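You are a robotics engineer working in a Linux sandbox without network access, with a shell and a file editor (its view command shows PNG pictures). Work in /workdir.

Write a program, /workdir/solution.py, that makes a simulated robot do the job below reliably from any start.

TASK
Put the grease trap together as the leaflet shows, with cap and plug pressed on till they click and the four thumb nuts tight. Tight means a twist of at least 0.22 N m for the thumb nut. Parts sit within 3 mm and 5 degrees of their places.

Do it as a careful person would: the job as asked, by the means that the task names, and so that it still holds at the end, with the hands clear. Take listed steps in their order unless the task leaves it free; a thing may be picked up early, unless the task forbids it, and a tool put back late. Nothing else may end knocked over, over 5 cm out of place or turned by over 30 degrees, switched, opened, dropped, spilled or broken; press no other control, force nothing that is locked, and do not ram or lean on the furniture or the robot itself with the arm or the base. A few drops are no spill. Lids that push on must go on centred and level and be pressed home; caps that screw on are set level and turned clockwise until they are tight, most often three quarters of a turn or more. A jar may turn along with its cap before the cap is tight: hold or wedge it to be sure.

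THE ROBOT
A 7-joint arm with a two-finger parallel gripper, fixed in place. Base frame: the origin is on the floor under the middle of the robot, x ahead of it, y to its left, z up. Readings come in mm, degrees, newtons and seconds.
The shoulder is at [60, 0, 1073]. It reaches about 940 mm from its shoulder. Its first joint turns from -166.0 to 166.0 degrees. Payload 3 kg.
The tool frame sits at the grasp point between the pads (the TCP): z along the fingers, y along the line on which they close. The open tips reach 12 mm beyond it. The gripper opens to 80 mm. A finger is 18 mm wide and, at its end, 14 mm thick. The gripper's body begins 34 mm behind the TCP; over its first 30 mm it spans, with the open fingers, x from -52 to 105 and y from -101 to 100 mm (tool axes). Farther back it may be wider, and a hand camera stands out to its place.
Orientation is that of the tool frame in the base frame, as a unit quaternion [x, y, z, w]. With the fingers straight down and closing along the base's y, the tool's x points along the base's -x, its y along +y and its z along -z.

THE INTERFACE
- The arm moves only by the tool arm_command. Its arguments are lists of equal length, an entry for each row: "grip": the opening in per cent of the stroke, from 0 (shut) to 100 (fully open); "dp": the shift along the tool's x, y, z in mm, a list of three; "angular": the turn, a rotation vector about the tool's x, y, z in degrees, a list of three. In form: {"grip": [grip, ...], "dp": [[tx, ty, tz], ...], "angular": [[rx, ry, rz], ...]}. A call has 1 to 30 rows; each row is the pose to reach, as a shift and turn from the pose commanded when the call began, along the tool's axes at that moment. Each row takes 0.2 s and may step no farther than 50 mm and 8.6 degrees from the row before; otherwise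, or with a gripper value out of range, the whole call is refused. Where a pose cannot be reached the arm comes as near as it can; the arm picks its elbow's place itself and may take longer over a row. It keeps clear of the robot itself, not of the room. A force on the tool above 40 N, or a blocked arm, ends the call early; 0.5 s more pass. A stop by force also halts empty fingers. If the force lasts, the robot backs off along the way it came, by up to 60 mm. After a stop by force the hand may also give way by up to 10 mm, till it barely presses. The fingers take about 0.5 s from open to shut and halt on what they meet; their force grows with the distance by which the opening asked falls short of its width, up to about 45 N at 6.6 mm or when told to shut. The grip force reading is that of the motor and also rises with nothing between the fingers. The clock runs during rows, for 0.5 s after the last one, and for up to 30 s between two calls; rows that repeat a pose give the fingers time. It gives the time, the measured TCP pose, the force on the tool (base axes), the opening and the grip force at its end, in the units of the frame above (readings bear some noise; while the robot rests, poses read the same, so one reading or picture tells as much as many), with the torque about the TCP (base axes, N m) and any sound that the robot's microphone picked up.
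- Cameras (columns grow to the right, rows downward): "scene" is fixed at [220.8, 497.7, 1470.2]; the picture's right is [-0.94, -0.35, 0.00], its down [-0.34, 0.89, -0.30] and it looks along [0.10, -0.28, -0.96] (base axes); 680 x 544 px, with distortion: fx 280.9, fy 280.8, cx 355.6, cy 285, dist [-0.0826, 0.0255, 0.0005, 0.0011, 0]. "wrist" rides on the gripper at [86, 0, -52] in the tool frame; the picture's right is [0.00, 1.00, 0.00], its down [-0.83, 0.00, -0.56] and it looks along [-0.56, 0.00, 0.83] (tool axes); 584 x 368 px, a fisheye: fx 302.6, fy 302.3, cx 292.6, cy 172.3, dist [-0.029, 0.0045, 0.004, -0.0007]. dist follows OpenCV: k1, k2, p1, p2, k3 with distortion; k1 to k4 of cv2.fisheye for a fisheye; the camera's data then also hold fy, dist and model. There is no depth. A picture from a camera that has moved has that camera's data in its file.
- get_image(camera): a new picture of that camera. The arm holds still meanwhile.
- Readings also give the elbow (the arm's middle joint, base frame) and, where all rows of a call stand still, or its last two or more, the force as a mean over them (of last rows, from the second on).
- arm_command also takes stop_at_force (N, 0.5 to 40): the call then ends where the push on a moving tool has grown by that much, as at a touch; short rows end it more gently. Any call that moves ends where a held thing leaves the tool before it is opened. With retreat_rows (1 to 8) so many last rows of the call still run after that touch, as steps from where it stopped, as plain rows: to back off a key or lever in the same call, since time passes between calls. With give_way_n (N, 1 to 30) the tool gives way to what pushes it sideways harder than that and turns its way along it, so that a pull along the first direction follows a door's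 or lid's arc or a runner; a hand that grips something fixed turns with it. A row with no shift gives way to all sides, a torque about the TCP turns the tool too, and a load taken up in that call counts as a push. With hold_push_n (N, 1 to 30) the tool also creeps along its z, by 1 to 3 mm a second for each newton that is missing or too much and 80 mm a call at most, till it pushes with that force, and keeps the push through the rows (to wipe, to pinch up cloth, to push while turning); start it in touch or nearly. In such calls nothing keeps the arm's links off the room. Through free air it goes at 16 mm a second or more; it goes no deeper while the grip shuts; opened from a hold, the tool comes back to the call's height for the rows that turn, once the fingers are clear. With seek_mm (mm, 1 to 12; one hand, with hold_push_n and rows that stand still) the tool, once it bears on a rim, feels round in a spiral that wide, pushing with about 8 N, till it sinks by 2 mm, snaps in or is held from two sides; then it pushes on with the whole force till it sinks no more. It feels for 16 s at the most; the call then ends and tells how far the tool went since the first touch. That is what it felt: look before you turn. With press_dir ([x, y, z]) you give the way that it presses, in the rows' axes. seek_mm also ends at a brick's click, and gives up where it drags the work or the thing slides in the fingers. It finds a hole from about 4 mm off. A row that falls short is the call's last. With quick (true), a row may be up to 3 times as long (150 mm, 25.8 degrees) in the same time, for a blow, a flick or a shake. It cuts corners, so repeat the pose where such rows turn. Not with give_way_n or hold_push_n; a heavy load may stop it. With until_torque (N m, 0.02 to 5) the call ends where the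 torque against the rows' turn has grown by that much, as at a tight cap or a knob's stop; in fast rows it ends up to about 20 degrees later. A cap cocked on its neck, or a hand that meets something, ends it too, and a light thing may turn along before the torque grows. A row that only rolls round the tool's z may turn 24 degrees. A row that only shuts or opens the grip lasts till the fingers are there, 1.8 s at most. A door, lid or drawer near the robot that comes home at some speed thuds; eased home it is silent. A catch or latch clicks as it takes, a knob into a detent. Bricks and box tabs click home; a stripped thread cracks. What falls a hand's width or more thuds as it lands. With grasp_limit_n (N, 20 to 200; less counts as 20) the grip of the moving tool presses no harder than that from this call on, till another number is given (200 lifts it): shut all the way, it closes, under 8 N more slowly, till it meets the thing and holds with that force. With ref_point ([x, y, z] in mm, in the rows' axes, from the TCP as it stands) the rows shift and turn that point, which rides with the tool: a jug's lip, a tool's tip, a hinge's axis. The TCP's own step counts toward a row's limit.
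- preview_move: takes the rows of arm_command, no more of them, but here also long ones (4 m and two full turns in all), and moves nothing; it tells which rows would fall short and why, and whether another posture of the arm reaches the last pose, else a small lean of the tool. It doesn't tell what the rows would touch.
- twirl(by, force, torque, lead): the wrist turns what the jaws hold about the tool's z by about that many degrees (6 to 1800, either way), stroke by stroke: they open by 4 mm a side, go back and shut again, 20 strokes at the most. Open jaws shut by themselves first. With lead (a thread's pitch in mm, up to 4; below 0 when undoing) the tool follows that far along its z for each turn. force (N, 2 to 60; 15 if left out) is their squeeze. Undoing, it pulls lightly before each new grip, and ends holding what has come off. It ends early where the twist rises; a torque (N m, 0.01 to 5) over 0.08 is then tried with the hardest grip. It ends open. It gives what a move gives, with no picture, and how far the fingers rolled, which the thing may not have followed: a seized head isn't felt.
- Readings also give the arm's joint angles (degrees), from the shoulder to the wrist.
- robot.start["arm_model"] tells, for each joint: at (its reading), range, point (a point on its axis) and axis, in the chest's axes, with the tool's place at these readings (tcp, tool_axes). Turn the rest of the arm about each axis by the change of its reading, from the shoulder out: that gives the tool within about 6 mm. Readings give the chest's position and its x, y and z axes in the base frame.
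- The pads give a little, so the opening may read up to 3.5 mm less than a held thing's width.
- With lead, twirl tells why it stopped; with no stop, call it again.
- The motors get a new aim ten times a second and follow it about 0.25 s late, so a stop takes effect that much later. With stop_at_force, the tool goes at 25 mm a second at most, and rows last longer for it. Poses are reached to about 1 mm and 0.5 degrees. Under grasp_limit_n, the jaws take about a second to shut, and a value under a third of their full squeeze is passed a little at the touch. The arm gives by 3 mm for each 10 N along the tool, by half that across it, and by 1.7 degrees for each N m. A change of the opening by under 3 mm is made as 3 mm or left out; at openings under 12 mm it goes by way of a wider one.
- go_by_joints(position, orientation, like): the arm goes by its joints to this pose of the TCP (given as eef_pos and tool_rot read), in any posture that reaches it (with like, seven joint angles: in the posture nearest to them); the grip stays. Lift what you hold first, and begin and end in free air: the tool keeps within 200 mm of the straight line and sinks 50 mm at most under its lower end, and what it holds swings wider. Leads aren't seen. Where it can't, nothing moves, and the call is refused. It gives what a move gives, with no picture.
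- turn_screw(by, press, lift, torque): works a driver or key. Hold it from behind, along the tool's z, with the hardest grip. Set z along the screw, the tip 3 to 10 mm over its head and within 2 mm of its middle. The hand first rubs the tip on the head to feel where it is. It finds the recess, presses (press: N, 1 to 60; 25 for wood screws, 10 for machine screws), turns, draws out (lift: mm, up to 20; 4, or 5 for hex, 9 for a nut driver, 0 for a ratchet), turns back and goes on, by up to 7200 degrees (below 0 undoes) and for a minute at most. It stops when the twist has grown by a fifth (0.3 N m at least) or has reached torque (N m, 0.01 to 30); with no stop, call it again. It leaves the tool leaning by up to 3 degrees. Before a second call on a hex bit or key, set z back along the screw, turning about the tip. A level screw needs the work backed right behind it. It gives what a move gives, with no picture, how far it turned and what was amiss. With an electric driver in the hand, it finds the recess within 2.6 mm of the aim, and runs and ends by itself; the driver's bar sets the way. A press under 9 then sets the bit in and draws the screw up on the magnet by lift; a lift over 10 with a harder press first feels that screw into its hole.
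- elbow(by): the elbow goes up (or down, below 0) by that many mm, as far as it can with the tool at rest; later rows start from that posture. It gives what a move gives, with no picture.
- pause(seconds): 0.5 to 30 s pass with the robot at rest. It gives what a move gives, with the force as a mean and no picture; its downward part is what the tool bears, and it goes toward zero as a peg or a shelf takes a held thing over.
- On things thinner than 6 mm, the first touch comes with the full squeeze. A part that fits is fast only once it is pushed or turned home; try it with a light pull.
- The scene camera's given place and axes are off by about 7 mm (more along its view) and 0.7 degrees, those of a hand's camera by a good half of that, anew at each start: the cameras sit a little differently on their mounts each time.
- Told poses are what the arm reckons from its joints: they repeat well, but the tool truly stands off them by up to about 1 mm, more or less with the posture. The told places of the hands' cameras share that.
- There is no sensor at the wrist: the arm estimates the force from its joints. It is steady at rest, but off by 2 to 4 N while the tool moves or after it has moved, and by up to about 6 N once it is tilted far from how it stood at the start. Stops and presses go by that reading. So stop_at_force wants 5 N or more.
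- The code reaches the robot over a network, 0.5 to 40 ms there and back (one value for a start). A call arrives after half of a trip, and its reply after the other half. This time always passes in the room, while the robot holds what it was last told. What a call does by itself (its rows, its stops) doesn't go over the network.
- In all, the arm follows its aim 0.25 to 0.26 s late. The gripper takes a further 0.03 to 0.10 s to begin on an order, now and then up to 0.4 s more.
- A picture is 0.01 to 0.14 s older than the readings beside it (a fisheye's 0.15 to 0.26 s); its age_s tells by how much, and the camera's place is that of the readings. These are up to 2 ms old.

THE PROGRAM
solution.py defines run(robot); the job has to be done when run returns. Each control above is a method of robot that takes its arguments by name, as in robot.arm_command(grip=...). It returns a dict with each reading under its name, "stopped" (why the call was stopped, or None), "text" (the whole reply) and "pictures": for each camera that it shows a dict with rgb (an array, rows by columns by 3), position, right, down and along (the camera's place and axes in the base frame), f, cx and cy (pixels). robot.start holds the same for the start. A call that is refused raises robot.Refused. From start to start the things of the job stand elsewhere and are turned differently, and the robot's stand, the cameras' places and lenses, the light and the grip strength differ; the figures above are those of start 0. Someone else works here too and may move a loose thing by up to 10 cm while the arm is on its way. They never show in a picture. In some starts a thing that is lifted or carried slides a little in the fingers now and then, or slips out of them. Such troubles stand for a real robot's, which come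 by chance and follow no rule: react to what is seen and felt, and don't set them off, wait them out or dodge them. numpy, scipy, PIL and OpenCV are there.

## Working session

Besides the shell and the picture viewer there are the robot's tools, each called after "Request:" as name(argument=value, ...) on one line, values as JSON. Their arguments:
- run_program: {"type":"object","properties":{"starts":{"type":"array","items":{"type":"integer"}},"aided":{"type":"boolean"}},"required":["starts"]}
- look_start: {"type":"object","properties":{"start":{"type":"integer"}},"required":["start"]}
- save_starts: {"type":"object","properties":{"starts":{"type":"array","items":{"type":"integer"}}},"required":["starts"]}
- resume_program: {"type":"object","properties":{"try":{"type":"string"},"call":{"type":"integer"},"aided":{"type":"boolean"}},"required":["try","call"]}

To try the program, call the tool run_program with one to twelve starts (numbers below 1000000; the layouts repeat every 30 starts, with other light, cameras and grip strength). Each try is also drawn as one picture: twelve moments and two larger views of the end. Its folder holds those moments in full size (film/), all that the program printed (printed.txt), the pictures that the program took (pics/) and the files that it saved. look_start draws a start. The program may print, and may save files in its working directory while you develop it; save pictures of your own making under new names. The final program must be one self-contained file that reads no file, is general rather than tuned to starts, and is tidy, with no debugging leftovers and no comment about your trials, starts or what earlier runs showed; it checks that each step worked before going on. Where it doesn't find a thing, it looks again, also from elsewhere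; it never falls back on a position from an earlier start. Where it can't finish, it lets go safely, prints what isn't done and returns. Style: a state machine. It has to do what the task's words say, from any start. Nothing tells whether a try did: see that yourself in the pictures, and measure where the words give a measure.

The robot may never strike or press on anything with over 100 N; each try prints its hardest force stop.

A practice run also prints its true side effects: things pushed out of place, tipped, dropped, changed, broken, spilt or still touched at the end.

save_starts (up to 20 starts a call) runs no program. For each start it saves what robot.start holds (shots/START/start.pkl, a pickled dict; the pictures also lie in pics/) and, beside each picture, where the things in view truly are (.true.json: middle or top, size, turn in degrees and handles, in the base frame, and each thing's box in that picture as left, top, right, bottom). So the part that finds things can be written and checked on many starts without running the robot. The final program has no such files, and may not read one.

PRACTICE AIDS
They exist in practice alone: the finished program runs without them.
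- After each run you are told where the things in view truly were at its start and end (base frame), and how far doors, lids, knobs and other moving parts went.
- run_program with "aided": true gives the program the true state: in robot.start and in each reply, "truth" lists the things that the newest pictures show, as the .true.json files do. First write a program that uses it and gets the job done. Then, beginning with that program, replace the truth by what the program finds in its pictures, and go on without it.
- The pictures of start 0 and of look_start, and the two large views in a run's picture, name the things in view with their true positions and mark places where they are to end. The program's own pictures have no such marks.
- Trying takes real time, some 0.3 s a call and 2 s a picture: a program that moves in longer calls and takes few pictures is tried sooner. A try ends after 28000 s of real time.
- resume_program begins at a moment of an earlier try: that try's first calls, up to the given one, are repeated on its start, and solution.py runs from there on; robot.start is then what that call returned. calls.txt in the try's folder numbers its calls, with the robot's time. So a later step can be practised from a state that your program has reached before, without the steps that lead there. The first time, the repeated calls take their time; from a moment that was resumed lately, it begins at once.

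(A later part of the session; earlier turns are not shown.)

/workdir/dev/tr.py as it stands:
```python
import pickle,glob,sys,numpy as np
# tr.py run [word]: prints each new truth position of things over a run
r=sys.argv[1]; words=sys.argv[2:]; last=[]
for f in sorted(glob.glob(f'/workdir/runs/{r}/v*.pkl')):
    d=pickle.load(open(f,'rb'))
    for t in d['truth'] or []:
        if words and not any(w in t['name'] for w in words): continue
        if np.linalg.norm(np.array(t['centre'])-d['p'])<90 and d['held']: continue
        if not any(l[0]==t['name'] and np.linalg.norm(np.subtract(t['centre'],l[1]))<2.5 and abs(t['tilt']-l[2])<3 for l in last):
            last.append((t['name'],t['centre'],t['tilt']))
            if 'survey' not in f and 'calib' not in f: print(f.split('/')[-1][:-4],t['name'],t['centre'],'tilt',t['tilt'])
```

```bash
cd /workdir && python3 dev/tr.py 023_start143 washer lid; grep -E "^\[|>>" runs/023_start143/log.txt | awk '/c290/{p=1} p' | head -120 | cut -c1-200
```

```text
v046_check trap lid [484.0, 289.0, 909.0] tilt 0
v056_check nylon washer [610.0, 301.0, 902.0] tilt 0
v061_check nylon washer [358.0, 278.0, 902.0] tilt 0
v065_lost nylon washer [733.0, 205.0, 749.0] tilt 20
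v079_find nylon washer [582.0, 298.0, 902.0] tilt 180
v083_check nylon washer [498.0, 415.0, 902.0] tilt 0
v100_check nylon washer [469.0, 164.0, 902.0] tilt 180
v115_find nylon washer [729.0, 208.0, 744.0] tilt 0
v129_check nylon washer [461.0, 169.0, 903.0] tilt 173
v129_check nylon washer [610.0, 298.0, 901.0] tilt 0
v134_check nylon washer [456.0, 165.0, 902.0] tilt 179
v152_check trap lid [472.0, 286.0, 908.0] tilt 0
v152_check nylon washer [500.0, 408.0, 901.0] tilt 0
v152_check nylon washer [432.0, 163.0, 902.0] tilt 180
v152_check nylon washer [597.0, 280.0, 901.0] tilt 0
v152_check nylon washer [345.0, 290.0, 901.0] tilt 0
v162_check trap lid [461.0, 280.0, 908.0] tilt 0
v162_check nylon washer [499.0, 399.0, 901.0] tilt 0
v162_check nylon washer [412.0, 162.0, 902.0] tilt 179
v162_check nylon washer [586.0, 264.0, 901.0] tilt 0
v162_check nylon washer [335.0, 294.0, 901.0] tilt 0
v174_check trap lid [450.0, 277.0, 908.0] tilt 0
v174_check nylon washer [494.0, 394.0, 901.0] tilt 0
v174_check nylon washer [395.0, 162.0, 902.0] tilt 180
v174_check nylon washer [574.0, 255.0, 901.0] tilt 0
v174_check nylon washer [324.0, 297.0, 901.0] tilt 0
v184_check trap lid [437.0, 273.0, 908.0] tilt 0
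v184_check nylon washer [488.0, 388.0, 901.0] tilt 0
v184_check nylon washer [377.0, 161.0, 902.0] tilt 180
v184_check nylon washer [559.0, 244.0, 901.0] tilt 0
v184_check nylon washer [313.0, 301.0, 901.0] tilt 0
v194_check trap lid [427.0, 271.0, 908.0] tilt 0
v194_check nylon washer [484.0, 383.0, 901.0] tilt 0
v194_check nylon washer [362.0, 162.0, 902.0] tilt 180
v194_check nylon washer [548.0, 236.0, 901.0] tilt 0
v194_check nylon washer [305.0, 304.0, 901.0] tilt 0
v214_find trap lid [416.0, 267.0, 908.0] tilt 0
v214_find nylon washer [477.0, 376.0, 901.0] tilt 0
v214_find nylon washer [344.0, 162.0, 902.0] tilt 180
v214_find nylon washer [535.0, 227.0, 901.0] tilt 0
v214_find nylon washer [295.0, 305.0, 901.0] tilt 0
[647s c290 691r] lost washer at [627.3 347.6 960.3] local [ 58.1 143.2 220.3]
[654s c294 695r] find washer 
[667s c298 708r] find washer 
[680s c302 724r] find washer 
[693s c306 742r] approach washer at [732.6 206.4 740. ] tilt 0 pitch -8 roll 0 off 0 slant 0 swerve 0 aside False spin 10 room 1
[708s c309 753r] take washer 
[710s c310 755r] back_off washer 
[713s c311 757r] find washer 
[729s c318 779r] approach washer at [732.3 205.4 740. ] tilt 0 pitch 8 roll 0 off 0 slant 0 swerve 0 aside False spin 190 room 1
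[750s c324 794r] back_off washer 
[753s c325 796r] find washer 
[771s c332 819r] approach washer at [732.2 205.9 740. ] tilt 0 pitch -4 roll 0 off 0 slant 1 swerve 0 aside False spin -50 room -3
[784s c335 834r] back_off washer 
[787s c336 839r] find washer 
[800s c340 860r] approach washer at [642.8 159.1 740. ] tilt 0 pitch 16 roll 0 off 0 slant 0 swerve 0 aside False spin 110 room -1
[814s c343 868r] take washer 
[824s c347 877r] bring washer held [ 4.7  0.  14.9] open 25.0 F [0.8 0.2 0.6]
[830s c350 884r] insert washer 
      >> 837.9 [497.9 414.6 912.5] [-1.4  0.2  1.9] open 25.0 ['the tool went since the first touch: [-1.6, -1.2, -18.3]', 'stopped in row 5: it sank and bears again, or is held from two sides; the co
[838s c353 899r] release washer over -0.1 F [-1.4  0.2  1.9] xy [-0.1 -2.2]
[841s c356 903r] check washer sounds 
[843s c358 905r] find washer 
[850s c362 916r] approach washer at [732.4 206.5 740. ] tilt 0 pitch -4 roll 0 off 0 slant 0 swerve 0 aside False spin -90 room -3
[874s c369 930r] back_off washer 
[876s c370 932r] find washer 
[883s c374 942r] approach washer at [732.3 205.9 740. ] tilt 0 pitch 4 roll 0 off 0 slant 0 swerve 0 aside False spin 90 room -3
[902s c380 953r] back_off washer 
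[905s c381 955r] find washer 
[914s c385 967r] approach washer at [732.3 206.  740. ] tilt 0 pitch 4 roll 0 off 0 slant 0 swerve 0 aside False spin 130 room -3
[933s c388 977r] back_off washer 
[936s c389 979r] find washer 
[947s c394 991r] approach washer at [732.3 206.1 740. ] tilt 0 pitch -24 roll 0 off 0 slant 1 swerve 0 aside False spin 10 room 1
[962s c397 998r] take washer 
[964s c398 1000r] back_off washer 
[967s c399 1001r] find washer 
[974s c403 1007r] approach washer at [581.5 298.4 897. ] tilt 0 pitch 0 roll 0 off 0 slant 0 swerve 0 aside False spin -20 room 3
[981s c406 1012r] take washer 
[990s c410 1018r] bring washer held [ 1.3  0.  13. ] open 25.0 F [-0.7 -1.2  0.2]
[993s c413 1022r] insert washer 
      >> 1001.5 [469.3 164.7 909.9] [-0.6  2.   0.3] open 24.3 ['the tool went since the first touch: [-1.0, -2.4, -19.0]', 'stopped in row 5: it sank and bears again, or is held from two sides; the c
[1002s c416 1040r] release washer over -0.1 F [-0.6  2.   0.3] xy [ 1.2 -0.8]
[1004s c419 1043r] check washer sounds 
[1006s c421 1045r] find thumb nut 
[1018s c428 1054r] approach thumb nut at [260.9 201.4 740. ] tilt 0 pitch -4 roll 0 off 0 slant 1 swerve 0 aside False spin 10 room 12
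[1035s c434 1063r] take thumb nut 
[1046s c438 1071r] bring thumb nut held [-1.8  0.  23.1] open 34.6 F [-1.5  0.4  0.6]
[1070s c447 1096r] step_back thumb nut 
[1099s c458 1119r] find washer 
[1106s c462 1131r] approach washer at [732.3 206.8 740. ] tilt 0 pitch 24 roll 0 off 0 slant 1 swerve 0 aside False spin 190 room 0
[1125s c465 1141r] back_off washer 
[1128s c466 1142r] find washer 
[1142s c471 1161r] approach washer at [732.3 205.5 740. ] tilt 0 pitch -8 roll 0 off 0 slant 1 swerve 0 aside False spin 30 room -4
[1160s c474 1172r] take washer 
[1162s c475 1173r] back_off washer 
[1165s c476 1175r] find washer 
[1176s c480 1189r] approach washer at [729.1 208.2 740. ] tilt 0 pitch -20 roll 0 off 0 slant 1 swerve 0 aside False spin -50 room -4
[1194s c483 1197r] take washer 
[1204s c487 1204r] bring washer held [-6.   0.  14.5] open 24.3 F [-2.9  0.5  0.8]
[1209s c490 1209r] insert washer 
      >> 1215.8 [608.9 299.  912.8] [-0.2  0.8  0.7] open 24.3 ['the tool went since the first touch: [-1.1, -0.6, -17.3]', 'stopped in row 5: it sank and bears again, or is held from two sides; the c
[1216s c493 1234r] release washer over 0.1 F [-0.2  0.8  0.7] xy [-0.5 -1.6]
[1218s c496 1240r] check washer sounds 
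[1220s c498 1242r] find thumb nut 
[1232s c505 1252r] approach thumb nut at [192.5 522.6 740. ] tilt 0 pitch 0 roll 0 off 0 slant 0 swerve 0 aside False spin 10 room 12
[1244s c508 1259r] take thumb nut 
[1255s c512 1269r] bring thumb nut held [-0.2  0.  23. ] open 34.2 F [-1.   0.3 -0.9]
[1261s c515 1278r] insert thumb nut 
[1264s c516 1284r] screw thumb nut over 7.7 F [-0.9 -1.   2.4] xy [-0.3  0.5]
      >> 1355.9 [610.2 299.6 928.4] [-1.4 -2.4  0.2] open 34.6 ['stopped in row 16: the torque grew by the amount asked; the commanded pose is now the measured one']
[1361s c554 1679r] release thumb nut over -0.4 F [ 0.8 -1.1  0.4] xy [0.  0.1]
[1363s c557 1686r] check thumb nut sounds 
[1370s c562 1690r] find thumb nut 
[1380s c566 1702r] approach thumb nut at [294.6 262.5 740. ] tilt 0 pitch 8 roll 0 off 0 slant 1 swerve 0 aside False spin -10 room 8
[1394s c569 1712r] take thumb nut 
[1405s c573 1721r] bring thumb nut held [ 3.   0.  22.8] open 34.2 F [-1.1 -1.1  0.8]
[1414s c577 1733r] insert thumb nut 
[1417s c578 1739r] screw thumb nut over 7.5 F [ 0.4 -2.7  2.8] xy [0.2 0. ]
      >> 1513.1 [357.  279.2 928.6] [-0.6  1.3 -0.5] open 34.2 ['stopped in row 17: the torque grew by the amount asked; the commanded pose is now the measured one']
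[1516s c614 2110r] release thumb nut over -0.6 F [ 0.6  0.6 -0.3] xy [ 0.3 -0.5]
[1519s c617 2117r] check thumb nut sounds 
[1521s c619 2120r] find thumb nut 
[1534s c626 2134r] approach thumb nut at [400.4 134.  740. ] tilt 0 pitch 8 roll 0 off 0 slant 1 swerve 0 aside False spin 0 room 5
[1549s c629 2141r] take thumb nut 
[1560s c633 2149r] bring thumb nut held [ 3.2  0.  22.6] open 34.6 F [-1.4  0.2 -1.3]
[1570s c637 2158r] insert thumb nut 
[1572s c638 2164r] screw thumb nut over 8.3 F [-1.2 -0.6  0.2] xy [ 0.3 -0.4]
      >> 1666.6 [499.4 415.1 928.3] [-2.4 -2.  -1.4] open 34.9 ['stopped in row 16: the torque grew by the amount asked; the commanded pose is now the measured one']
[1674s c678 2472r] release thumb nut over -0.3 F [ 0.  -1.5  4.2] xy [ 0.4 -0.1]
[1678s c681 2481r] check thumb nut sounds 
[1680s c683 2484r] find thumb nut 
[1691s c690 2494r] approach thumb nut at [447.7  97.2 740. ] tilt 0 pitch 8 roll 0 off 0 slant 1 swerve 0 aside False spin 20 room 10
[1705s c693 2502r] take thumb nut 
[1715s c697 2509r] bring thumb nut held [ 2.7  0.  22.7] open 34.9 F [ 0.8 -1.5  0.8]
[1741s c707 2536r] step_back thumb nut 
[1767s c715 2557r] find washer 
[1775s c719 2563r] find washer 
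[1775s c719 2563r] search washer 
[1790s c727 2577r] find washer 
[1796s c731 2585r] approach washer at [456.8 166.2 897. ] tilt 0 pitch 4 roll 0 off 0 slant 1 swerve 0 aside False spin -20 room 2
[1805s c734 2591r] take washer 
      >> 1811.7 [455.1 166.  931.1] [0.3 0.3 0.2] open 0.0 ['stopped in row 5: the held thing left the tool; the commanded pose is now the measured one']
[1812s c737 2605r] lost washer at [455.1 166.  931.1] local [  69.2 -106.5  191.1]
[1814s c740 2610r] check washer sounds 
[1834s c753 2627r] retake washer 
[1844s c760 2638r] find washer 
[1854s c764 2650r] approach washer at [431.6 163.5 897. ] tilt 0 pitch 4 roll 0 off 0 slant 1 swerve 0 aside False spin -20 room 2
[1863s c767 2656r] take washer 
      >> 1869.6 [433.4 163.1 916.1] [ 0.  -1.   0.1] open 0.0 ['stopped in row 4: the force on the tool passed its limit at 40 N (the readings are from after the stop); the commanded pose is now the m
[1870s c770 2670r] lost washer at [433.4 163.1 916.1] local [  74.6 -104.7  176.1]
[1873s c773 2680r] check washer sounds 
[1892s c786 2695r] retake washer 
[1902s c793 2704r] find washer 
[1913s c797 2714r] find washer 
[1923s c801 2723r] approach washer at [412.5 162.8 897. ] tilt 0 pitch 0 roll 0 off 0 slant 0 swerve 0 aside False spin 10 room 12
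[1929s c804 2729r] take washer 
      >> 1936.2 [412.3 162.  950.6] [-3.4  0.8 -1.1] open 0.0 ['stopped in row 9: the held thing left the tool; the commanded pose is now the measured one']
[1936s c807 2745r] lost washer at [412.3 162.  950.6] local [  72.7 -104.4  210.6]
[1939s c810 2754r] check washer sounds 
[1958s c823 2772r] retake washer 
[1968s c830 2782r] find washer 
```

```bash
cd /workdir && wc -l src/*.py dev/dlog.py && cat src/a_base.py src/d_arm.py
```

```text
   83 src/a_base.py
  294 src/b_view.py
  300 src/c_find.py
  160 src/d_arm.py
  512 src/e_plan.py
  502 src/f_job.py
   86 dev/dlog.py
 1937 total
"""Puts the grease trap together: plates, basket, dip pipe, cap, lid, plug, washers, thumb nuts.

Lengths are in mm and angles in degrees. A pose is a pair (position, axes) in the base frame.
"""
from collections import Counter
from dataclasses import dataclass, field, replace

import cv2
import numpy as np
from scipy.spatial.transform import Rotation

TABLE = 740.0
UP = np.array([0.0, 0.0, 1.0])

# ---------------------------------------------------------------- geometry


def unit(v):
    v = np.asarray(v, float)
    return v / np.linalg.norm(v, axis=-1, keepdims=True)


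def turn(vector):
    return Rotation.from_rotvec(vector, degrees=True).as_matrix()


def rotvec(axes):
    return Rotation.from_matrix(axes).as_rotvec(degrees=True)


def yawed(angle):
    c, s = np.cos(np.radians(angle)), np.sin(np.radians(angle))
    return np.array([[c, -s, 0.0], [s, c, 0.0], [0.0, 0.0, 1.0]])


def bearing(v):
    return float(np.degrees(np.arctan2(v[1], v[0])))


def wrap(angle, low=-180.0, period=360.0):
    return (angle - low) % period + low


def tilt(pose):
    return float(np.degrees(np.arccos(np.clip(pose[1][2, 2], -1, 1))))


def angle_between(a, b):
    return float(np.degrees(np.arccos(np.clip((np.trace(a[1].T @ b[1]) - 1) / 2, -1, 1))))


def at_height(p, z):
    return np.array([p[0], p[1], z], float)


def apart(p, q):
    return float(np.hypot(p[0] - q[0], p[1] - q[1]))


def compose(a, b):
    return a[0] + a[1] @ b[0], a[1] @ b[1]


def inverse(a):
    return -a[1].T @ a[0], a[1].T


def carry(pose, points):
    """Points given in the frame of a pose, in the frame that the pose is given in."""
    return np.asarray(points, float) @ pose[1].T + pose[0]


def standing(x, y, yaw=0.0, z=TABLE):
    return np.array([x, y, z], float), yawed(yaw)


def shifted(pose, by):
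    return pose[0] + by, pose[1]


def spun(pose, angle):
    return pose[0], pose[1] @ yawed(angle)


# ---------------------------------------------------------------- the arm

SHOULDER = np.array([60.0, 0.0, 1073.0])
FINGERS_DOWN = np.diag([-1.0, 1.0, -1.0])
UPPER_ARM, FOREARM = 326.6, 392.8
WRIST_BACK, WRIST_SIDE = 207.0, 88.0    # from the TCP to the point where the wrist joints cross
WRIST_NEAR, WRIST_FAR = 215.0, 716.5    # how far from the shoulder that point can be
SPIN_RANGE = (-113.0, 203.0)            # the hand's heading, counted from straight outwards
STROKE = 80.0
SHORT = "out of reach"                  # what a reply says of a row that fell short


def hand_axes(heading, pitch=0.0, roll=0.0):
    """Fingers down, the camera looking towards heading; pitch swings the tips that way, roll to its left."""
    return yawed(heading) @ turn([roll, 0, 0]) @ turn([0, -pitch, 0]) @ FINGERS_DOWN


def azimuth(p):
    return bearing(p - SHOULDER)


def wrist_distance(pose):
    back = pose[0] - WRIST_BACK * pose[1][:, 2] - SHOULDER
    along = back @ pose[1][:, 2]
    return float(np.hypot(along, np.sqrt(max(back @ back - along ** 2, 0.0)) - WRIST_SIDE))


def to_polar(pose):
    """A pose as azimuth, radius, height, spin and lean, in which a straight line is a good way to go."""
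    angle = azimuth(pose[0])
    axes = yawed(-angle) @ pose[1] @ FINGERS_DOWN
    hinge = np.cross(UP, axes[:, 2])
    size = np.linalg.norm(hinge)
    lean = hinge * np.degrees(np.arctan2(size, axes[2, 2])) / max(size, 1e-9)
    spin = wrap(bearing((turn(-lean) @ axes)[:, 0]), -135.0)
    return np.array([angle, apart(pose[0], SHOULDER), pose[0][2], spin, lean[0], lean[1]])


def from_polar(c):
    p = at_height(SHOULDER, c[2]) + yawed(c[0])[:, 0] * c[1]
    return p, yawed(c[0]) @ turn([c[4], c[5], 0.0]) @ yawed(c[3]) @ FINGERS_DOWN


def in_reach(pose):
    return WRIST_NEAR <= wrist_distance(pose) <= WRIST_FAR and SPIN_RANGE[0] <= to_polar(pose)[3] <= SPIN_RANGE[1]


def drawn_in(pose, limit=WRIST_FAR):
    """The pose, brought just as much nearer to the robot as the arm's length asks for."""
    for _ in range(6):
        excess = wrist_distance(pose) - limit
        if excess <= 0:
            break
        pose = shifted(pose, -yawed(azimuth(pose[0]))[:, 0] * (excess + 0.05))
    return pose


def in_steps(way, step, step_angle):
    """Poses along way(0..1), easing in and out, no farther apart than the steps."""
    for count in range(1, 400):
        share = np.arange(count + 1) / count
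        if count > 3:
            share = 0.4 * share + 0.3 * (1 - np.cos(np.pi * share))
        poses = [way(s) for s in share]
        if all(np.linalg.norm(b[0] - a[0]) <= step and angle_between(a, b) <= step_angle for a, b in zip(poses, poses[1:])):
            break
    return poses[1:]


def straight(a, b, step=40.0, step_angle=8.0):
    swing = rotvec(a[1].T @ b[1])
    return in_steps(lambda s: (a[0] + (b[0] - a[0]) * s, a[1] @ turn(swing * s)), step, step_angle)


def round_the_robot(a, b, step=45.0):
    first, last = to_polar(a), to_polar(b)
    return in_steps(lambda s: drawn_in(from_polar(first + (last - first) * s)) if 0 < s < 1 else (b if s else a), step, 8.2)


class Slipped(Exception):
    """What the jaws held has left them."""


class Arm:
    """Sends poses in the base frame as rows, and keeps track of the pose that is commanded."""

    def __init__(self, robot):
        self.robot = robot
        self.sounds = ""             # what the microphone has picked up
        self.gap = STROKE
        self.least_opening = 0.0     # shut jaws that read less have lost what they held
        self.read(robot.start)
        self.aim = self.pose

    def read(self, reply):
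        self.reply = reply
        self.pose = np.array(reply["eef_pos"], float), Rotation.from_quat(reply["tool_rot"]).as_matrix()
        self.twist = reply["wrist_torque"][2]
        self.opening = reply["opening"]
        self.sounds += str(reply.get("heard") or "")
        return reply

    def send(self, poses, **options):
        """Goes through the poses; tells why it didn't get to the last one, or None."""
        for first in range(0, len(poses), 30):
            rows = poses[first:first + 30]
            origin, axes = self.aim
            reply = self.read(self.robot.arm_command(
                grip=[100.0 * self.gap / STROKE] * len(rows),
                dp=[(axes.T @ (p - origin)).tolist() for p, _ in rows],
                angular=[rotvec(axes.T @ r).tolist() for _, r in rows], **options))
            stopped = reply["stopped"] or (SHORT if SHORT in reply["text"] else None)
            self.aim = self.pose if stopped or "hold_push_n" in options else rows[-1]
            if self.least_opening and not self.gap and (self.opening < self.least_opening or "left the tool" in str(stopped)):
                raise Slipped
            if stopped:
                return stopped
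        return None

    def straighten(self, height):
        """Brings an elbow that has wandered off to a side back over the arm's line, at a height; tells if it did."""
        joints = self.reply["joint angles"]
        if abs(joints[2]) < 20:
            return False
        self.line(drawn_in(shifted(self.aim, UP * max(height - self.aim[0][2], 0.0))))
        angle, _, _, spin, _, _ = to_polar(self.aim)
        like = [angle, joints[1] * np.cos(np.radians(joints[2])), 0.0, joints[3], 0.0, joints[5], -spin]
        try:
            self.read(self.robot.go_by_joints(position=self.aim[0].tolist(), like=like,
                                              orientation=Rotation.from_matrix(self.aim[1]).as_quat().tolist()))
        except self.robot.Refused:
            self.aim = self.pose
        return True

    def line(self, pose, step=40.0, **options):
        return self.send(straight(self.aim, pose, step), **options)

    def along(self, poses, step, **options):
        """Goes through the poses in rows no longer than the step."""
        rows = []
        for a, b in zip([self.aim] + poses, poses):
            swing = rotvec(a[1].T @ b[1])
            count = int(max(np.linalg.norm(b[0] - a[0]) / step, np.linalg.norm(swing) / 8.0)) + 1
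            rows += [(a[0] + (b[0] - a[0]) * k / count, a[1] @ turn(swing * k / count)) for k in range(1, count + 1)]
        return self.send(rows + rows[-1:], **options)

    def grip(self, gap):
        self.gap = gap
        self.send([self.aim])

    def travel(self, pose, height, step=45.0):
        """Up to the height, round the robot, and down to the pose."""
        lift = drawn_in(shifted(self.aim, UP * max(height - self.aim[0][2], 0.0)))
        above = drawn_in(shifted(pose, UP * max(height - pose[0][2], 0.0)))
        poses = []
        for a, b, way in ((self.aim, lift, straight), (lift, above, round_the_robot), (above, pose, straight)):
            if np.linalg.norm(a[0] - b[0]) > 0.2 or not np.allclose(a[1], b[1], atol=2e-3):
                poses += way(a, b, step)
        return self.send(poses + [pose] * 2)
```

```bash
cd /workdir && cat src/e_plan.py
```

```text
# ---------------------------------------------------------------- the leaflet


@dataclass(eq=False)
class Step:
    kind: Kind
    seat: tuple              # where the part's foot belongs, in the trap's frame
    yaw: float = 0.0
    early: float = 0.0       # how far over its seat the part may stand before it is pressed or screwed home
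    lean: float = 0.0        # how far it may be tilted on its way in
    tows: object = None      # the washer, if the pipe only serves to tow one

    @property
    def hover(self):
        """How far over its seat the part is clear of the whole trap."""
        return STUD_Z + 19 - self.seat[2]

    def target(self, trap, yaw=0.0):
        return compose(trap, (np.array(self.seat, float), yawed(self.yaw + yaw)))


def leaflet(trap):
    """The steps in their order. The studs go crosswise, the farthest first, while there is most choice of parts."""
    studs = np.array(sorted(STUDS, key=lambda stud: -apart(carry(trap, (*stud, 0)), SHOULDER)))[[0, 3, 1, 2]]
    return [Step(SCREEN, (-46.3, 0, FLOOR_Z), 90), Step(WEIR, (6.2, 0, FLOOR_Z), 90), Step(SCUM, (57.8, 0, FLOOR_Z), 90),
            Step(BASKET, (-92.7, 0, LEDGE_Z), 90, lean=6.0), Step(PIPE, (SOCKET[0], 0, FLOOR_Z), early=20.0),
            Step(CAP, (SOCKET[0], 0, 117.5), early=3.0), Step(LID, (0, 0, LID_Z)), Step(PLUG, (PLUG_X, 0, 151.3), early=1.2),
            *[Step(WASHER, (*stud, 157.0)) for stud in studs], *[Step(NUT, (*stud, 166.0), early=7.3) for stud in studs]]


# ---------------------------------------------------------------- where the loose things are


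SURE = 0.35                  # the belief at which a thing counts as found


@dataclass(eq=False)
class Thing:
    kind: Kind
    pose: tuple
    belief: float = 0.0      # grows with each sighting, fades when it should have been seen
    distance: float = 1e4    # from the camera when its pose was measured
    visits: int = 0
    failed: list = field(default_factory=list)    # the hand's poses in grasps that came to nothing

    @property
    def middle(self):
        return middle_of(self.kind, self.pose)

    @property
    def fallen(self):
        return tilt(self.pose) > 25

    @property
    def level(self):
        """The height of what it rests on."""
        return (ON_LID if self.middle[2] > ON_LID else TABLE) if self.fallen else self.pose[0][2]

    def covers(self, points):
        return np.all(np.abs(carry(inverse(self.pose), points)[..., :2]) < self.kind.extent[1, :2] + 1, axis=-1)

    def confirm(self, views):
        """Measures its pose, upright or not, in pictures from several sides; False if they don't show it."""
        kind = self.kind
        fit = fit_part(kind, views, standing(*self.middle[:2], z=self.level) if self.fallen else self.pose, 6.0)
        if kind.tilts and fit.support < 0.85:
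            other = fit_fallen(kind, views, self.middle, bearing(self.pose[1][:, 2]), self.level)
            fit = other if tilt(other.pose) > 25 and other.support > max(fit.support + 0.08, 0.6) else fit
        self.visits += 1
        if fit.support < 0.5 or fit.shown < 0.3:
            self.belief *= 0.2
            return False
        self.pose, self.belief, self.distance = fit.pose, 1.5, 400.0
        return True


@dataclass
class Bench:
    trap: tuple = None
    things: list = field(default_factory=list)
    done: list = field(default_factory=list)      # the steps whose parts are fitted
    astray: set = field(default_factory=set)      # the kinds that may have fallen over, or onto the lid
    vacant: list = field(default_factory=list)    # things as they stood before they were taken

    def wanted(self, kind):
        return kind.count - sum(step.kind is kind for step in self.done)

    def ranked(self, kind):
        return sorted((thing for thing in self.things if thing.kind is kind), key=lambda thing: -thing.belief)

    def found(self, kind):
        return [thing for thing in self.ranked(kind)[:self.wanted(kind)] if thing.belief > SURE]

    def assembly(self):
        return np.vstack([carry(self.trap, TRAP.body), *(carry(step.target(self.trap), step.kind.body) for step in self.done)])

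    def obstacles(self, but=None):
        """Points on all that is in the way, or in the way of taking this thing."""
        loose = [carry(thing.pose, thing.kind.body) for kind in PARTS for thing in self.found(kind) if thing is not but]
        rack = [carry(thing.pose, RACK) for thing in self.vacant + self.things if thing.kind in PLATES and thing.belief > SURE]
        points = np.vstack([self.assembly(), *loose, *([] if but and but.kind in PLATES else rack)])
        return points[(points[:, 2] > but.level + 1) & ~but.covers(points)] if but in self.things else points

    def hides(self, eye, point):
        """Whether the trap stands between the eye and a point on the bench."""
        heights = np.linspace(point[2], max(ON_LID, point[2]), 8)[:, None]
        sight = carry(inverse(self.trap), point + (eye - point) * (heights - point[2]) / (eye[2] - point[2]))
        return bool(np.all(np.abs(sight[1:, :2]) < (RIM_X + 10, RIM_Y + 10), axis=1).any()
                    or not self.wanted(LID) and np.all(np.abs(sight[-1, :2]) < (LID_X + 10, LID_Y + 10)))

    def in_sight(self, view, thing):
        top = thing.middle + UP * thing.kind.height / 2
        way, length = unit(top - view.eye), np.linalg.norm(top - view.eye)
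        if way[2] > -0.6 or not view.shows(view.project(carry(thing.pose, thing.kind.body))).all():
            return False
        offset = self.obstacles(thing) - view.eye
        return not np.any((offset @ way < length) & (np.linalg.norm(np.cross(offset, way), axis=1) < 20))

    def possible(self, thing):
        """Whether a loose thing can be where it seems to be."""
        offset = np.abs(carry(inverse(self.trap), thing.middle)[:2])
        if thing.level > ON_LID - 5:
            seats = [step.target(self.trap)[0] for step in self.done if step.kind is thing.kind]
            return np.all(offset < (LID_X, LID_Y)) and all(apart(seat, thing.middle) > 15 for seat in seats)
        hosts = [host for kind in (LID, BASKET) for host in self.found(kind) if host is not thing]
        return np.any(offset > (RIM_X, RIM_Y)) and not any(host.belief > 1 and host.covers(thing.middle) for host in hosts)

    def note(self, view):
        """Takes in what a picture shows of the parts that are still wanted."""
        for kind in filter(self.wanted, PARTS):
            astray, seen = kind in self.astray, []
            levels = [kind.foot] + [ON_LID] * (astray and not self.wanted(LID))
            for pose, score in [sighting for z in levels for sighting in sightings(kind, view, z, fallen=astray)]:
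                new = Thing(kind, pose)
                same = [t for t in self.ranked(kind) if np.linalg.norm(t.middle - new.middle) < max(14, kind.size / 3)]
                thing = same[0] if same else new
                self.things += [] if same else [thing]
                thing.belief = min(thing.belief + score - 0.25, 1.5)
                distance = np.linalg.norm(pose[0] - view.eye) / score
                if distance < 1.3 * thing.distance:
                    thing.pose, thing.distance = pose, distance
                seen.append(thing)
            for thing in self.ranked(kind):
                if thing not in seen and self.in_sight(view, thing):
                    thing.belief = 0.5 * thing.belief - 0.05
        self.things = [thing for thing in self.things if thing.belief > 0 and self.possible(thing)]

    def taken(self, thing):
        self.things = [other for other in self.things if np.linalg.norm(other.middle - thing.middle) > 20]
        if thing.level == thing.kind.foot and not thing.fallen:
            self.vacant.append(replace(thing))


# ---------------------------------------------------------------- planning grasps

ROOMY = 12.0                 # clearance beyond which more is no better
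OVER_ALL = TABLE + 205.0     # nothing of the job reaches this high
HOVER = 50.0                 # over a grasp, for the last look
HOPELESS, DETOUR = 300.0, 40.0    # costs: of what can't be done, and of setting a part down on the way
SPINS = np.arange(-95.0, 190.0, 5.0)
JAW_PLAY = 12.0              # how much wider than a part the jaws open for it


def hand_boxes(gap):
    """The gripper and its camera as boxes (low corner, high corner) in the tool's frame."""
    boxes = [((-26, -103, -126), (26, 103, -34)), ((-52, -19, -98), (105, 19, -39)), ((-33, -35, -110), (33, 35, -45)),
             ((-45, -45, -200), (45, 45, -105)), ((-26, -92, -150), (26, 0, -126))]
    for thick, back, front in ((15, -4, 12), (21, -20, -4), (27, -34, -20)):
        boxes += [((-10, gap / 2, back), (10, gap / 2 + thick, front)), ((-10, -gap / 2 - thick, back), (10, -gap / 2, front))]
    return np.array(boxes, float)


BODY_CORNERS = np.vstack([corners(*box) for box in hand_boxes(0)[:2]])


def box_distance(boxes, pose, points):
    """How far the nearest point is from boxes that stand at a pose; below zero if it is inside."""
    local = carry(inverse(pose), points).T
    beyond = np.abs(local[:, None] - boxes.mean(1).T[..., None]) - np.ptp(boxes, axis=1).T[..., None] / 2
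    deepest = beyond.max(0).min(initial=ROOMY)
    return deepest if deepest < 0 else np.sqrt((np.maximum(beyond, 0) ** 2).sum(0).min(initial=ROOMY ** 2))


def forearm_distance(pose, points):
    """How far the nearest point is from the wrist and the forearm, which stands out to its left."""
    down = pose[1][:, 2]
    back = pose[0] - WRIST_BACK * down
    left = unit(np.cross(down, SHOULDER - back))
    inward = np.cross(left, down)
    wrist = back + WRIST_SIDE * inward
    span = np.linalg.norm(SHOULDER - wrist)
    rise = np.degrees(np.arccos(min((FOREARM ** 2 + span ** 2 - UPPER_ARM ** 2) / (2 * FOREARM * span), 1.0))) + 10
    forearm = turn(left * rise) @ unit(SHOULDER - wrist)
    offset = points[points[:, 2] > min(back[2], wrist[2]) - 110] - wrist
    beside, least = offset @ left, ROOMY
    flat = offset - beside[:, None] * left
    for way, length, right_end, left_end in ((forearm, 200, 20, 138), (-inward, WRIST_SIDE, -56, 56)):
        radial = np.linalg.norm(flat - np.clip(flat @ way, 0, length)[:, None] * way, axis=1) - 54
        beyond = np.array([radial, np.maximum(right_end - beside, beside - left_end)])
        least = np.where(beyond.max(0) < 0, beyond.max(0), np.hypot(*np.maximum(beyond, 0))).min(initial=least)
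    tube = offset - np.clip(offset @ forearm, 120, 380)[:, None] * forearm
    return min(least, np.linalg.norm(tube, axis=1).min(initial=1e3) - 60)


def clearance(poses, gap, points, kind=None, held=None, floor=TABLE):
    """The least distance between the points and the hand, the wrist and what is held, over these poses."""
    boxes = hand_boxes(gap)
    least = min(ROOMY, carry(poses[0], BODY_CORNERS)[:, 2].min() - floor)
    spread = np.hypot(*(points - poses[0][0]).T[:2])
    for pose in poses:
        drift = apart(pose[0], poses[0][0])
        if held:
            part = compose(pose, held)
            near = points[(spread < drift + kind.size + 70) & (points[:, 2] > part[0][2] - 40)]
            least = min(least, box_distance(kind.extent[None], part, near))
        near = points[(spread < drift + 190) & (points[:, 2] > pose[0][2] - 30)]
        least = min(least, box_distance(boxes, pose, near))
        least = min(least, forearm_distance(pose, points))
        if least < -8:
            break
    return least


def crowding(room):
    return (ROOMY - room) ** 2 / 8 + (60.0 if room < 1.5 else 0.0)


def strain(pose):
    """A cost for standing at the end of the arm's reach or of the wrist's turn."""
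    if not in_reach(pose):
        return HOPELESS
    spin = to_polar(pose)[3]
    return 0.3 * max(wrist_distance(pose) - 700, 0.0) + 0.01 * abs(spin - 10) + 0.5 * max(abs(spin - 45) - 145, 0.0)


@dataclass
class Grasp:
    thing: Thing
    turn: float              # the hand's heading, counted from the thing's x if it has one
    pitch: float = 0.0
    roll: float = 0.0
    offset: float = 0.0
    slant: float = 0.0       # 0 if the way in and out is upright, 1 if it runs along the fingers
    swerve: float = 0.0      # how much that way leads to the hand's left
    aside: bool = False      # the thing has to be set down and taken again before it can be fitted

    def pose(self, aligned=False):
        """The hand's pose; aligned leaves out the roll, which the thing follows once it is gripped."""
        thing, kind, lean = self.thing, self.thing.kind, np.radians([self.pitch, self.roll])
        heading = self.turn + (bearing(thing.pose[1][:, 0]) if kind.period else 0.0)
        aim = carry(thing.pose, UP * (kind.waist if thing.fallen else kind.hold)) + yawed(heading)[:, 0] * self.offset
        dip = 12 * np.cos(lean).prod() + np.abs(np.sin(lean)) @ [9.0, (kind.width + JAW_PLAY) / 2 + 15]
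        return (at_height(aim, max(aim[2], thing.level + (2.0 if thing.fallen else kind.floor) + dip)),
                hand_axes(heading, self.pitch, 0.0 if aligned else self.roll))

    def held(self):
        """The thing's pose in the tool's frame; a round one that stands upright counts as turned like the hand."""
        pose, hold = self.thing.pose, UP * self.thing.kind.hold
        if not (self.thing.kind.period or self.thing.fallen):
            pose = carry(pose, hold) - hold, yawed(self.turn)
        return compose(inverse(self.pose(aligned=True)), pose)

    def way_out(self, low=0.0, high=None):
        """The hand's poses from one height over the grasp to another, by default till all is cleared."""
        place, axes = self.pose()
        high = max(OVER_ALL - self.thing.level, HOVER) if high is None else high
        drift = self.slant * (axes[:, 2] / axes[2, 2] - UP) + self.swerve * at_height(axes[:, 1], 0.0)
        return [drawn_in((place + UP * rise + drift * max(rise - 10, 0.0), axes))
                for rise in np.linspace(low, high, int((high - low) / 18) + 2)]

    def room(self, way, points):
        return clearance(way, self.thing.kind.width + JAW_PLAY, points, self.thing.kind, self.held(), self.thing.level)

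    def righting(self):
        """The tilt that is left when the hand's pitch has brought the thing nearest to upright, and that pitch."""
        axis = yawed(-self.turn) @ self.thing.pose[1][:, 2]
        upright = self.pitch + np.degrees(np.arctan2(axis[0], axis[2]))
        pitches = range(-56, 47, 2) if self.thing.kind is PIPE else range(-46, 27, 2)
        return min((abs(wrap(upright - pitch)), pitch) for pitch in pitches)


def hand_at(step, trap, held, yaw, over=0.0):
    """The hand's pose when the part is so far over its seat, tilted no more than the arm's length asks for."""
    place, axes = shifted(step.target(trap, yaw), UP * over)
    for lean in np.arange(0.0, step.lean + 0.1, 0.5):
        pose = compose((place, turn(-lean * yawed(azimuth(place))[:, 1]) @ axes), inverse(held))
        if wrist_distance(pose) < WRIST_FAR - 3:
            break
    return pose


def longest_run(flags):
    best, first = (0, 0), 0
    for k, flag in enumerate(flags):
        first = first if flag else k + 1
        best = max(best, (first, k + 1), key=lambda run: run[1] - run[0])
    return best


def plan_placing(step, bench, held, earlier=None):
    """The cost of setting a part that is held like this, and the turns about its seat to use, the first one first."""
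    kind, seat, points = step.kind, step.target(bench.trap), bench.assembly()
    points = points[points[:, 2] > seat[0][2] + 1]
    yaws = np.arange(0, 360, kind.period) if kind.period else azimuth(seat[0]) + SPINS[::-1] - bearing(seat[1][:, 0])
    costs = np.zeros(len(yaws))
    for k, yaw in enumerate(yaws):
        way = [hand_at(step, bench.trap, held, yaw, step.early + over) for over in (0, 15, 30)]
        cost = max(strain(way[0]), strain(hand_at(step, bench.trap, held, yaw, step.hover)))
        costs[k] = cost + crowding(clearance(way, kind.width + JAW_PLAY, points)) if cost < HOPELESS else cost
    if kind is not NUT:
        best = np.argmin(costs + (0.0 if earlier is None else 0.1 * np.abs(wrap(yaws - earlier))))
        return costs[best], yaws[[best]]
    first, last = longest_run(costs < 40)
    return (np.mean(costs[first:last]) + 300 / (last - first), yaws[first:last]) if last - first > 10 else (HOPELESS, yaws)


def turns_for(thing):
    """The headings of the hand that a thing's shape leaves open."""
    if thing.kind.period:
        return 0.0, 180.0
    if thing.fallen and tilt(thing.pose) < 150:
        return bearing(thing.pose[1][:, 2]) + np.array([0.0, 180.0])
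    return azimuth(thing.pose[0]) + np.arange(-100, 201, 10)


def best_grasp(bench, things, leans, further_cost):
    """The cheapest of the grasps with these leans, (cost, pitch, roll, offset), and a clear way; or None."""
    least, best = HOPELESS, None
    obstacles = {thing: bench.obstacles(thing) for thing in things}
    for lean_cost, *lean in sorted(leans):
        for thing in things if lean_cost < least else []:
            for cost, turn_ in sorted((lean_cost + strain(Grasp(thing, t, *lean).pose()), t) for t in turns_for(thing)):
                grasp = Grasp(thing, turn_, *lean)
                if cost >= least:
                    break
                cost += further_cost(grasp) + 10 * max(1.0 - thing.belief, 0.0)
                cost += 25 * sum(angle_between(grasp.pose(), pose) < 15 for pose in thing.failed)
                bound = cost + crowding(grasp.room([grasp.pose()], obstacles[thing])) if cost < least else cost
                for slant, swerve in [(s, w) for w in (0, 0.3, -0.3) for s in ((0, 1) if any(lean[:2]) else (0,))]:
                    grasp = Grasp(thing, turn_, *lean, slant, swerve)
                    way = grasp.way_out() if bound < least - 0.5 else []
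                    if way and all(wrist_distance(pose) >= WRIST_NEAR for pose in way):
                        total = cost + crowding(grasp.room(way, obstacles[thing])) + 10 * abs(swerve)
                        least, best = (total, grasp) if total < least else (least, best)
    return best


def plan_grasp(step, bench, things):
    """The best way to take one of these things so that it can be set in its place, if need be by way of the bench."""
    kind, known = step.kind, {}
    if things[0].fallen:
        return plan_righting(bench, things[0])

    def placing_cost(grasp):
        key = grasp.pitch, grasp.roll, grasp.offset, grasp.turn if kind.period else 0
        if key not in known:
            own_room = box_distance(hand_boxes(0)[:2], inverse(grasp.held()), kind.body)
            height = grasp.pose()[0][2] - grasp.thing.level
            overlap = kind.height + 12 - height - kind.width / 2 * abs(np.sin(np.radians(grasp.roll)))
            askew = grasp.roll and not kind.period
            cost = HOPELESS if askew else plan_placing(step, bench, grasp.held())[0]
            aside = not kind.period and cost > DETOUR
            known[key] = crowding(own_room) + (HOPELESS if grasp.roll and overlap < 5 else DETOUR if aside else cost), aside
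        return known[key]

    offsets = np.linspace(-kind.leeway, kind.leeway, 7) if kind.leeway else [0.0]
    leans = [(0.5 * abs(p) + 1.5 * abs(r) + 6 * abs(o) / max(kind.leeway, 1), p, r, o)
             for p in range(-44, 45 if step.tows else 29, 4) for r in range(-18, 19, 3) for o in offsets]
    best = best_grasp(bench, [t for t in things if not t.fallen], leans, lambda grasp: placing_cost(grasp)[0])
    return best and replace(best, aside=placing_cost(best)[1])


def plan_righting(bench, thing):
    """The grasp across a fallen part that lets the hand turn it farthest towards upright."""
    ends = [thing]
    if thing.kind is PIPE:
        ends.append(replace(thing, pose=compose(thing.pose, (UP * PIPE.height, turn([0, 180, 0])))))
    leans = [(0.1 * abs(p) + 1.5 * abs(r), p, r, 0.0) for p in range(-46, 27, 4) for r in (0, -6, 6)]
    best = best_grasp(bench, ends, leans, lambda grasp: grasp.righting()[0] + 0.1 * abs(grasp.righting()[1]))
    return best and replace(best, aside=True)


def narrowness(place, points):
    """A cost for using a place that has come free; those of the large parts lie well within the bench."""
    point = place.pose[0]
    return (crowding(min(np.hypot(*(points - point).T[:2]).min() / 10, ROOMY)) + 6.0 * (place.kind.size < 50)
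            + strain((point + UP * 15, hand_axes(azimuth(point)))) / 10)


def plan_set_down(bench, grasp):
    """Where to put down what is held: a round part on the roomiest place that has come free, others where they were."""
    kind, points = grasp.thing.kind, bench.obstacles()
    if kind.period:
        return grasp
    costs = {Thing(kind, standing(*place.pose[0][:2]), 1.0): narrowness(place, points)
             for place in bench.vacant if place.kind not in PLATES}
    pitch = grasp.righting()[1] if grasp.thing.fallen else grasp.pitch
    return best_grasp(bench, list(costs), [(0.0, pitch, 0.0, 0.0)], lambda other: costs[other.thing]) or grasp


def awkwardness(bench, washer):
    """A cost for taking this washer once the lid is on."""
    later = replace(bench, done=leaflet(bench.trap)[:-2 * len(STUDS)], things=bench.things + [washer])
    grasp = best_grasp(later, [washer], [(0.1 * abs(p), p, 0.0, 0.0) for p in (0, 8, 16)], lambda grasp: 0.0)
    return crowding(grasp.room(grasp.way_out(), later.obstacles(washer))) + 0.1 * abs(grasp.pitch) if grasp else HOPELESS


def plan_towing(bench, washer, hand, held):
    """The hand's poses while the pipe draws a washer, in a line or a bow, to a place where it will be easy to take."""
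    (start, axes), points = compose(hand, held), bench.obstacles(washer)
    least, best = HOPELESS, [hand]
    for length in range(40, 270, 20):
        for shift in [yawed(azimuth(start) + way)[:, 0] * length for way in range(90, 271, 6)]:
            options = []
            for spin, bow in [(s, b) for s in (0, 20, -20) for b in (0, 0.2, -0.2)]:
                poses = [compose((start + shift * share + np.cross(UP, shift) * bow * np.sin(np.pi * share),
                                  yawed(spin * share) @ axes), inverse(held)) for share in np.linspace(0, 1, length // 15 + 1)]
                cost = length / 40 + 5 * abs(bow) + max(map(strain, poses))
                room = clearance(poses[::-1], PIPE.width, points, PIPE, held) if cost < least else 0.0
                options.append((cost + crowding(room), poses))
            cost, poses = min(options, key=lambda option: option[0])
            if cost < min(least, 25):
                cost += awkwardness(bench, Thing(WASHER, standing(*(start + shift)[:2]), 1.5))
                least, best = (cost, poses) if cost < least else (least, best)
    return best


def plan_press(step, bench, gap):
    """The hand's pose when its finger tips rest on the part and that is home."""
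    top = step.target(bench.trap)[0] + UP * step.kind.height
    points = bench.assembly()
    options = []
    for pitch in (0.0, 4.0, 8.0, 12.0):
        for spin in SPINS[::2]:
            axes = hand_axes(azimuth(top) + spin, pitch)
            pose = top - 12 * axes[:, 2] + UP * 9 * np.sin(np.radians(pitch)), axes
            options.append((pitch + strain(pose) + crowding(clearance([pose], gap, points)), pose))
    return min(options, key=lambda option: option[0])[1]


# ---------------------------------------------------------------- screwing a nut down

THREAD_PITCH = 1.25
FREE_RUN, FULL_RUN = 1750.0, 2450.0    # a nut comes down after turning by an angle between these
TIGHT = 0.42                 # N m; well over the 0.22 asked for, as the torque is only estimated


class Thread:
    """Turns a held nut down its stud in strokes, between the first and the last of the given angles."""

    def __init__(self, arm, held, angles, seat_height):
        self.arm, self.held, self.seat_height = arm, held, seat_height
        self.first, self.last = angles[0], angles[-1]
        self.foot, self.angle = at_height(compose(arm.pose, held)[0], seat_height + 6.8), self.first
        self.turned = 0.0
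        self.idle = [arm.twist]      # torque readings while the nut runs freely

    def swing(self, angle, step, **options):
        """Turns the hand about the stud; with the jaws shut it follows the thread."""
        lead = 0.0 if self.arm.gap else THREAD_PITCH / 360

        def foot(a):
            return at_height(self.foot, max(self.foot[2] + lead * (a - self.angle), self.seat_height))

        angles = np.linspace(self.angle, angle, int(np.ceil(abs(angle - self.angle) / step)) + 1)[1:]
        poses = [compose((foot(a), yawed(a)), inverse(self.held)) for a in (*angles, angle)]
        stopped = self.arm.send(poses, quick=step > 8, **options)
        if stopped:
            angle += wrap(bearing(compose(self.arm.pose, self.held)[1][:, 0]) - angle, -60.0 if angle < self.angle else -300.0)
        self.turned += (self.angle - angle) * (lead > 0)
        self.foot, self.angle = foot(angle), angle
        return stopped

    def regrip(self, angle):
        self.arm.grip(NUT.width + JAW_PLAY)
        self.swing(angle, 22.0)
        self.arm.grip(0.0)

    def load(self):
        return self.arm.twist - np.median(self.idle)

    def stroke(self):
        """Turns on; tells whether the nut seems to have come down."""
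        if self.angle - self.last < 10:
            self.regrip(self.first)
        if self.turned < FREE_RUN - 10:
            stopped = self.swing(max(self.angle + self.turned - FREE_RUN, self.last), 15.0 if self.turned else 8.0, until_torque=0.6)
            self.idle += [] if stopped else [self.arm.twist]
            return bool(stopped)
        stopped = self.swing(max(self.angle - 140, self.last), 5.0, until_torque=0.5)
        return bool(stopped) or self.load() > 0.2 or self.turned > FULL_RUN

    def proves_tight(self):
        """Turns on in small steps till the torque is surely high enough, or the pads slip on a tight nut."""
        loads = []
        while len(loads) < 24:
            if self.angle - self.last < (3 if loads else 30):
                self.regrip(self.first)
            self.swing(self.angle - 3, 3.0)
            loads.append(self.load())
            if len(loads) >= 3 and np.mean(loads[-3:]) > TIGHT:
                return True
            if len(loads) == 5 and np.mean(loads) < 0.1:
                return False
        return np.convolve(loads, np.full(6, 1 / 6), "valid").max() > 0.33

    def undo(self):
        while self.turned > 1:
            if self.first - self.angle < 10:
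                self.regrip(self.last)
            self.swing(self.first, 8.0)
```

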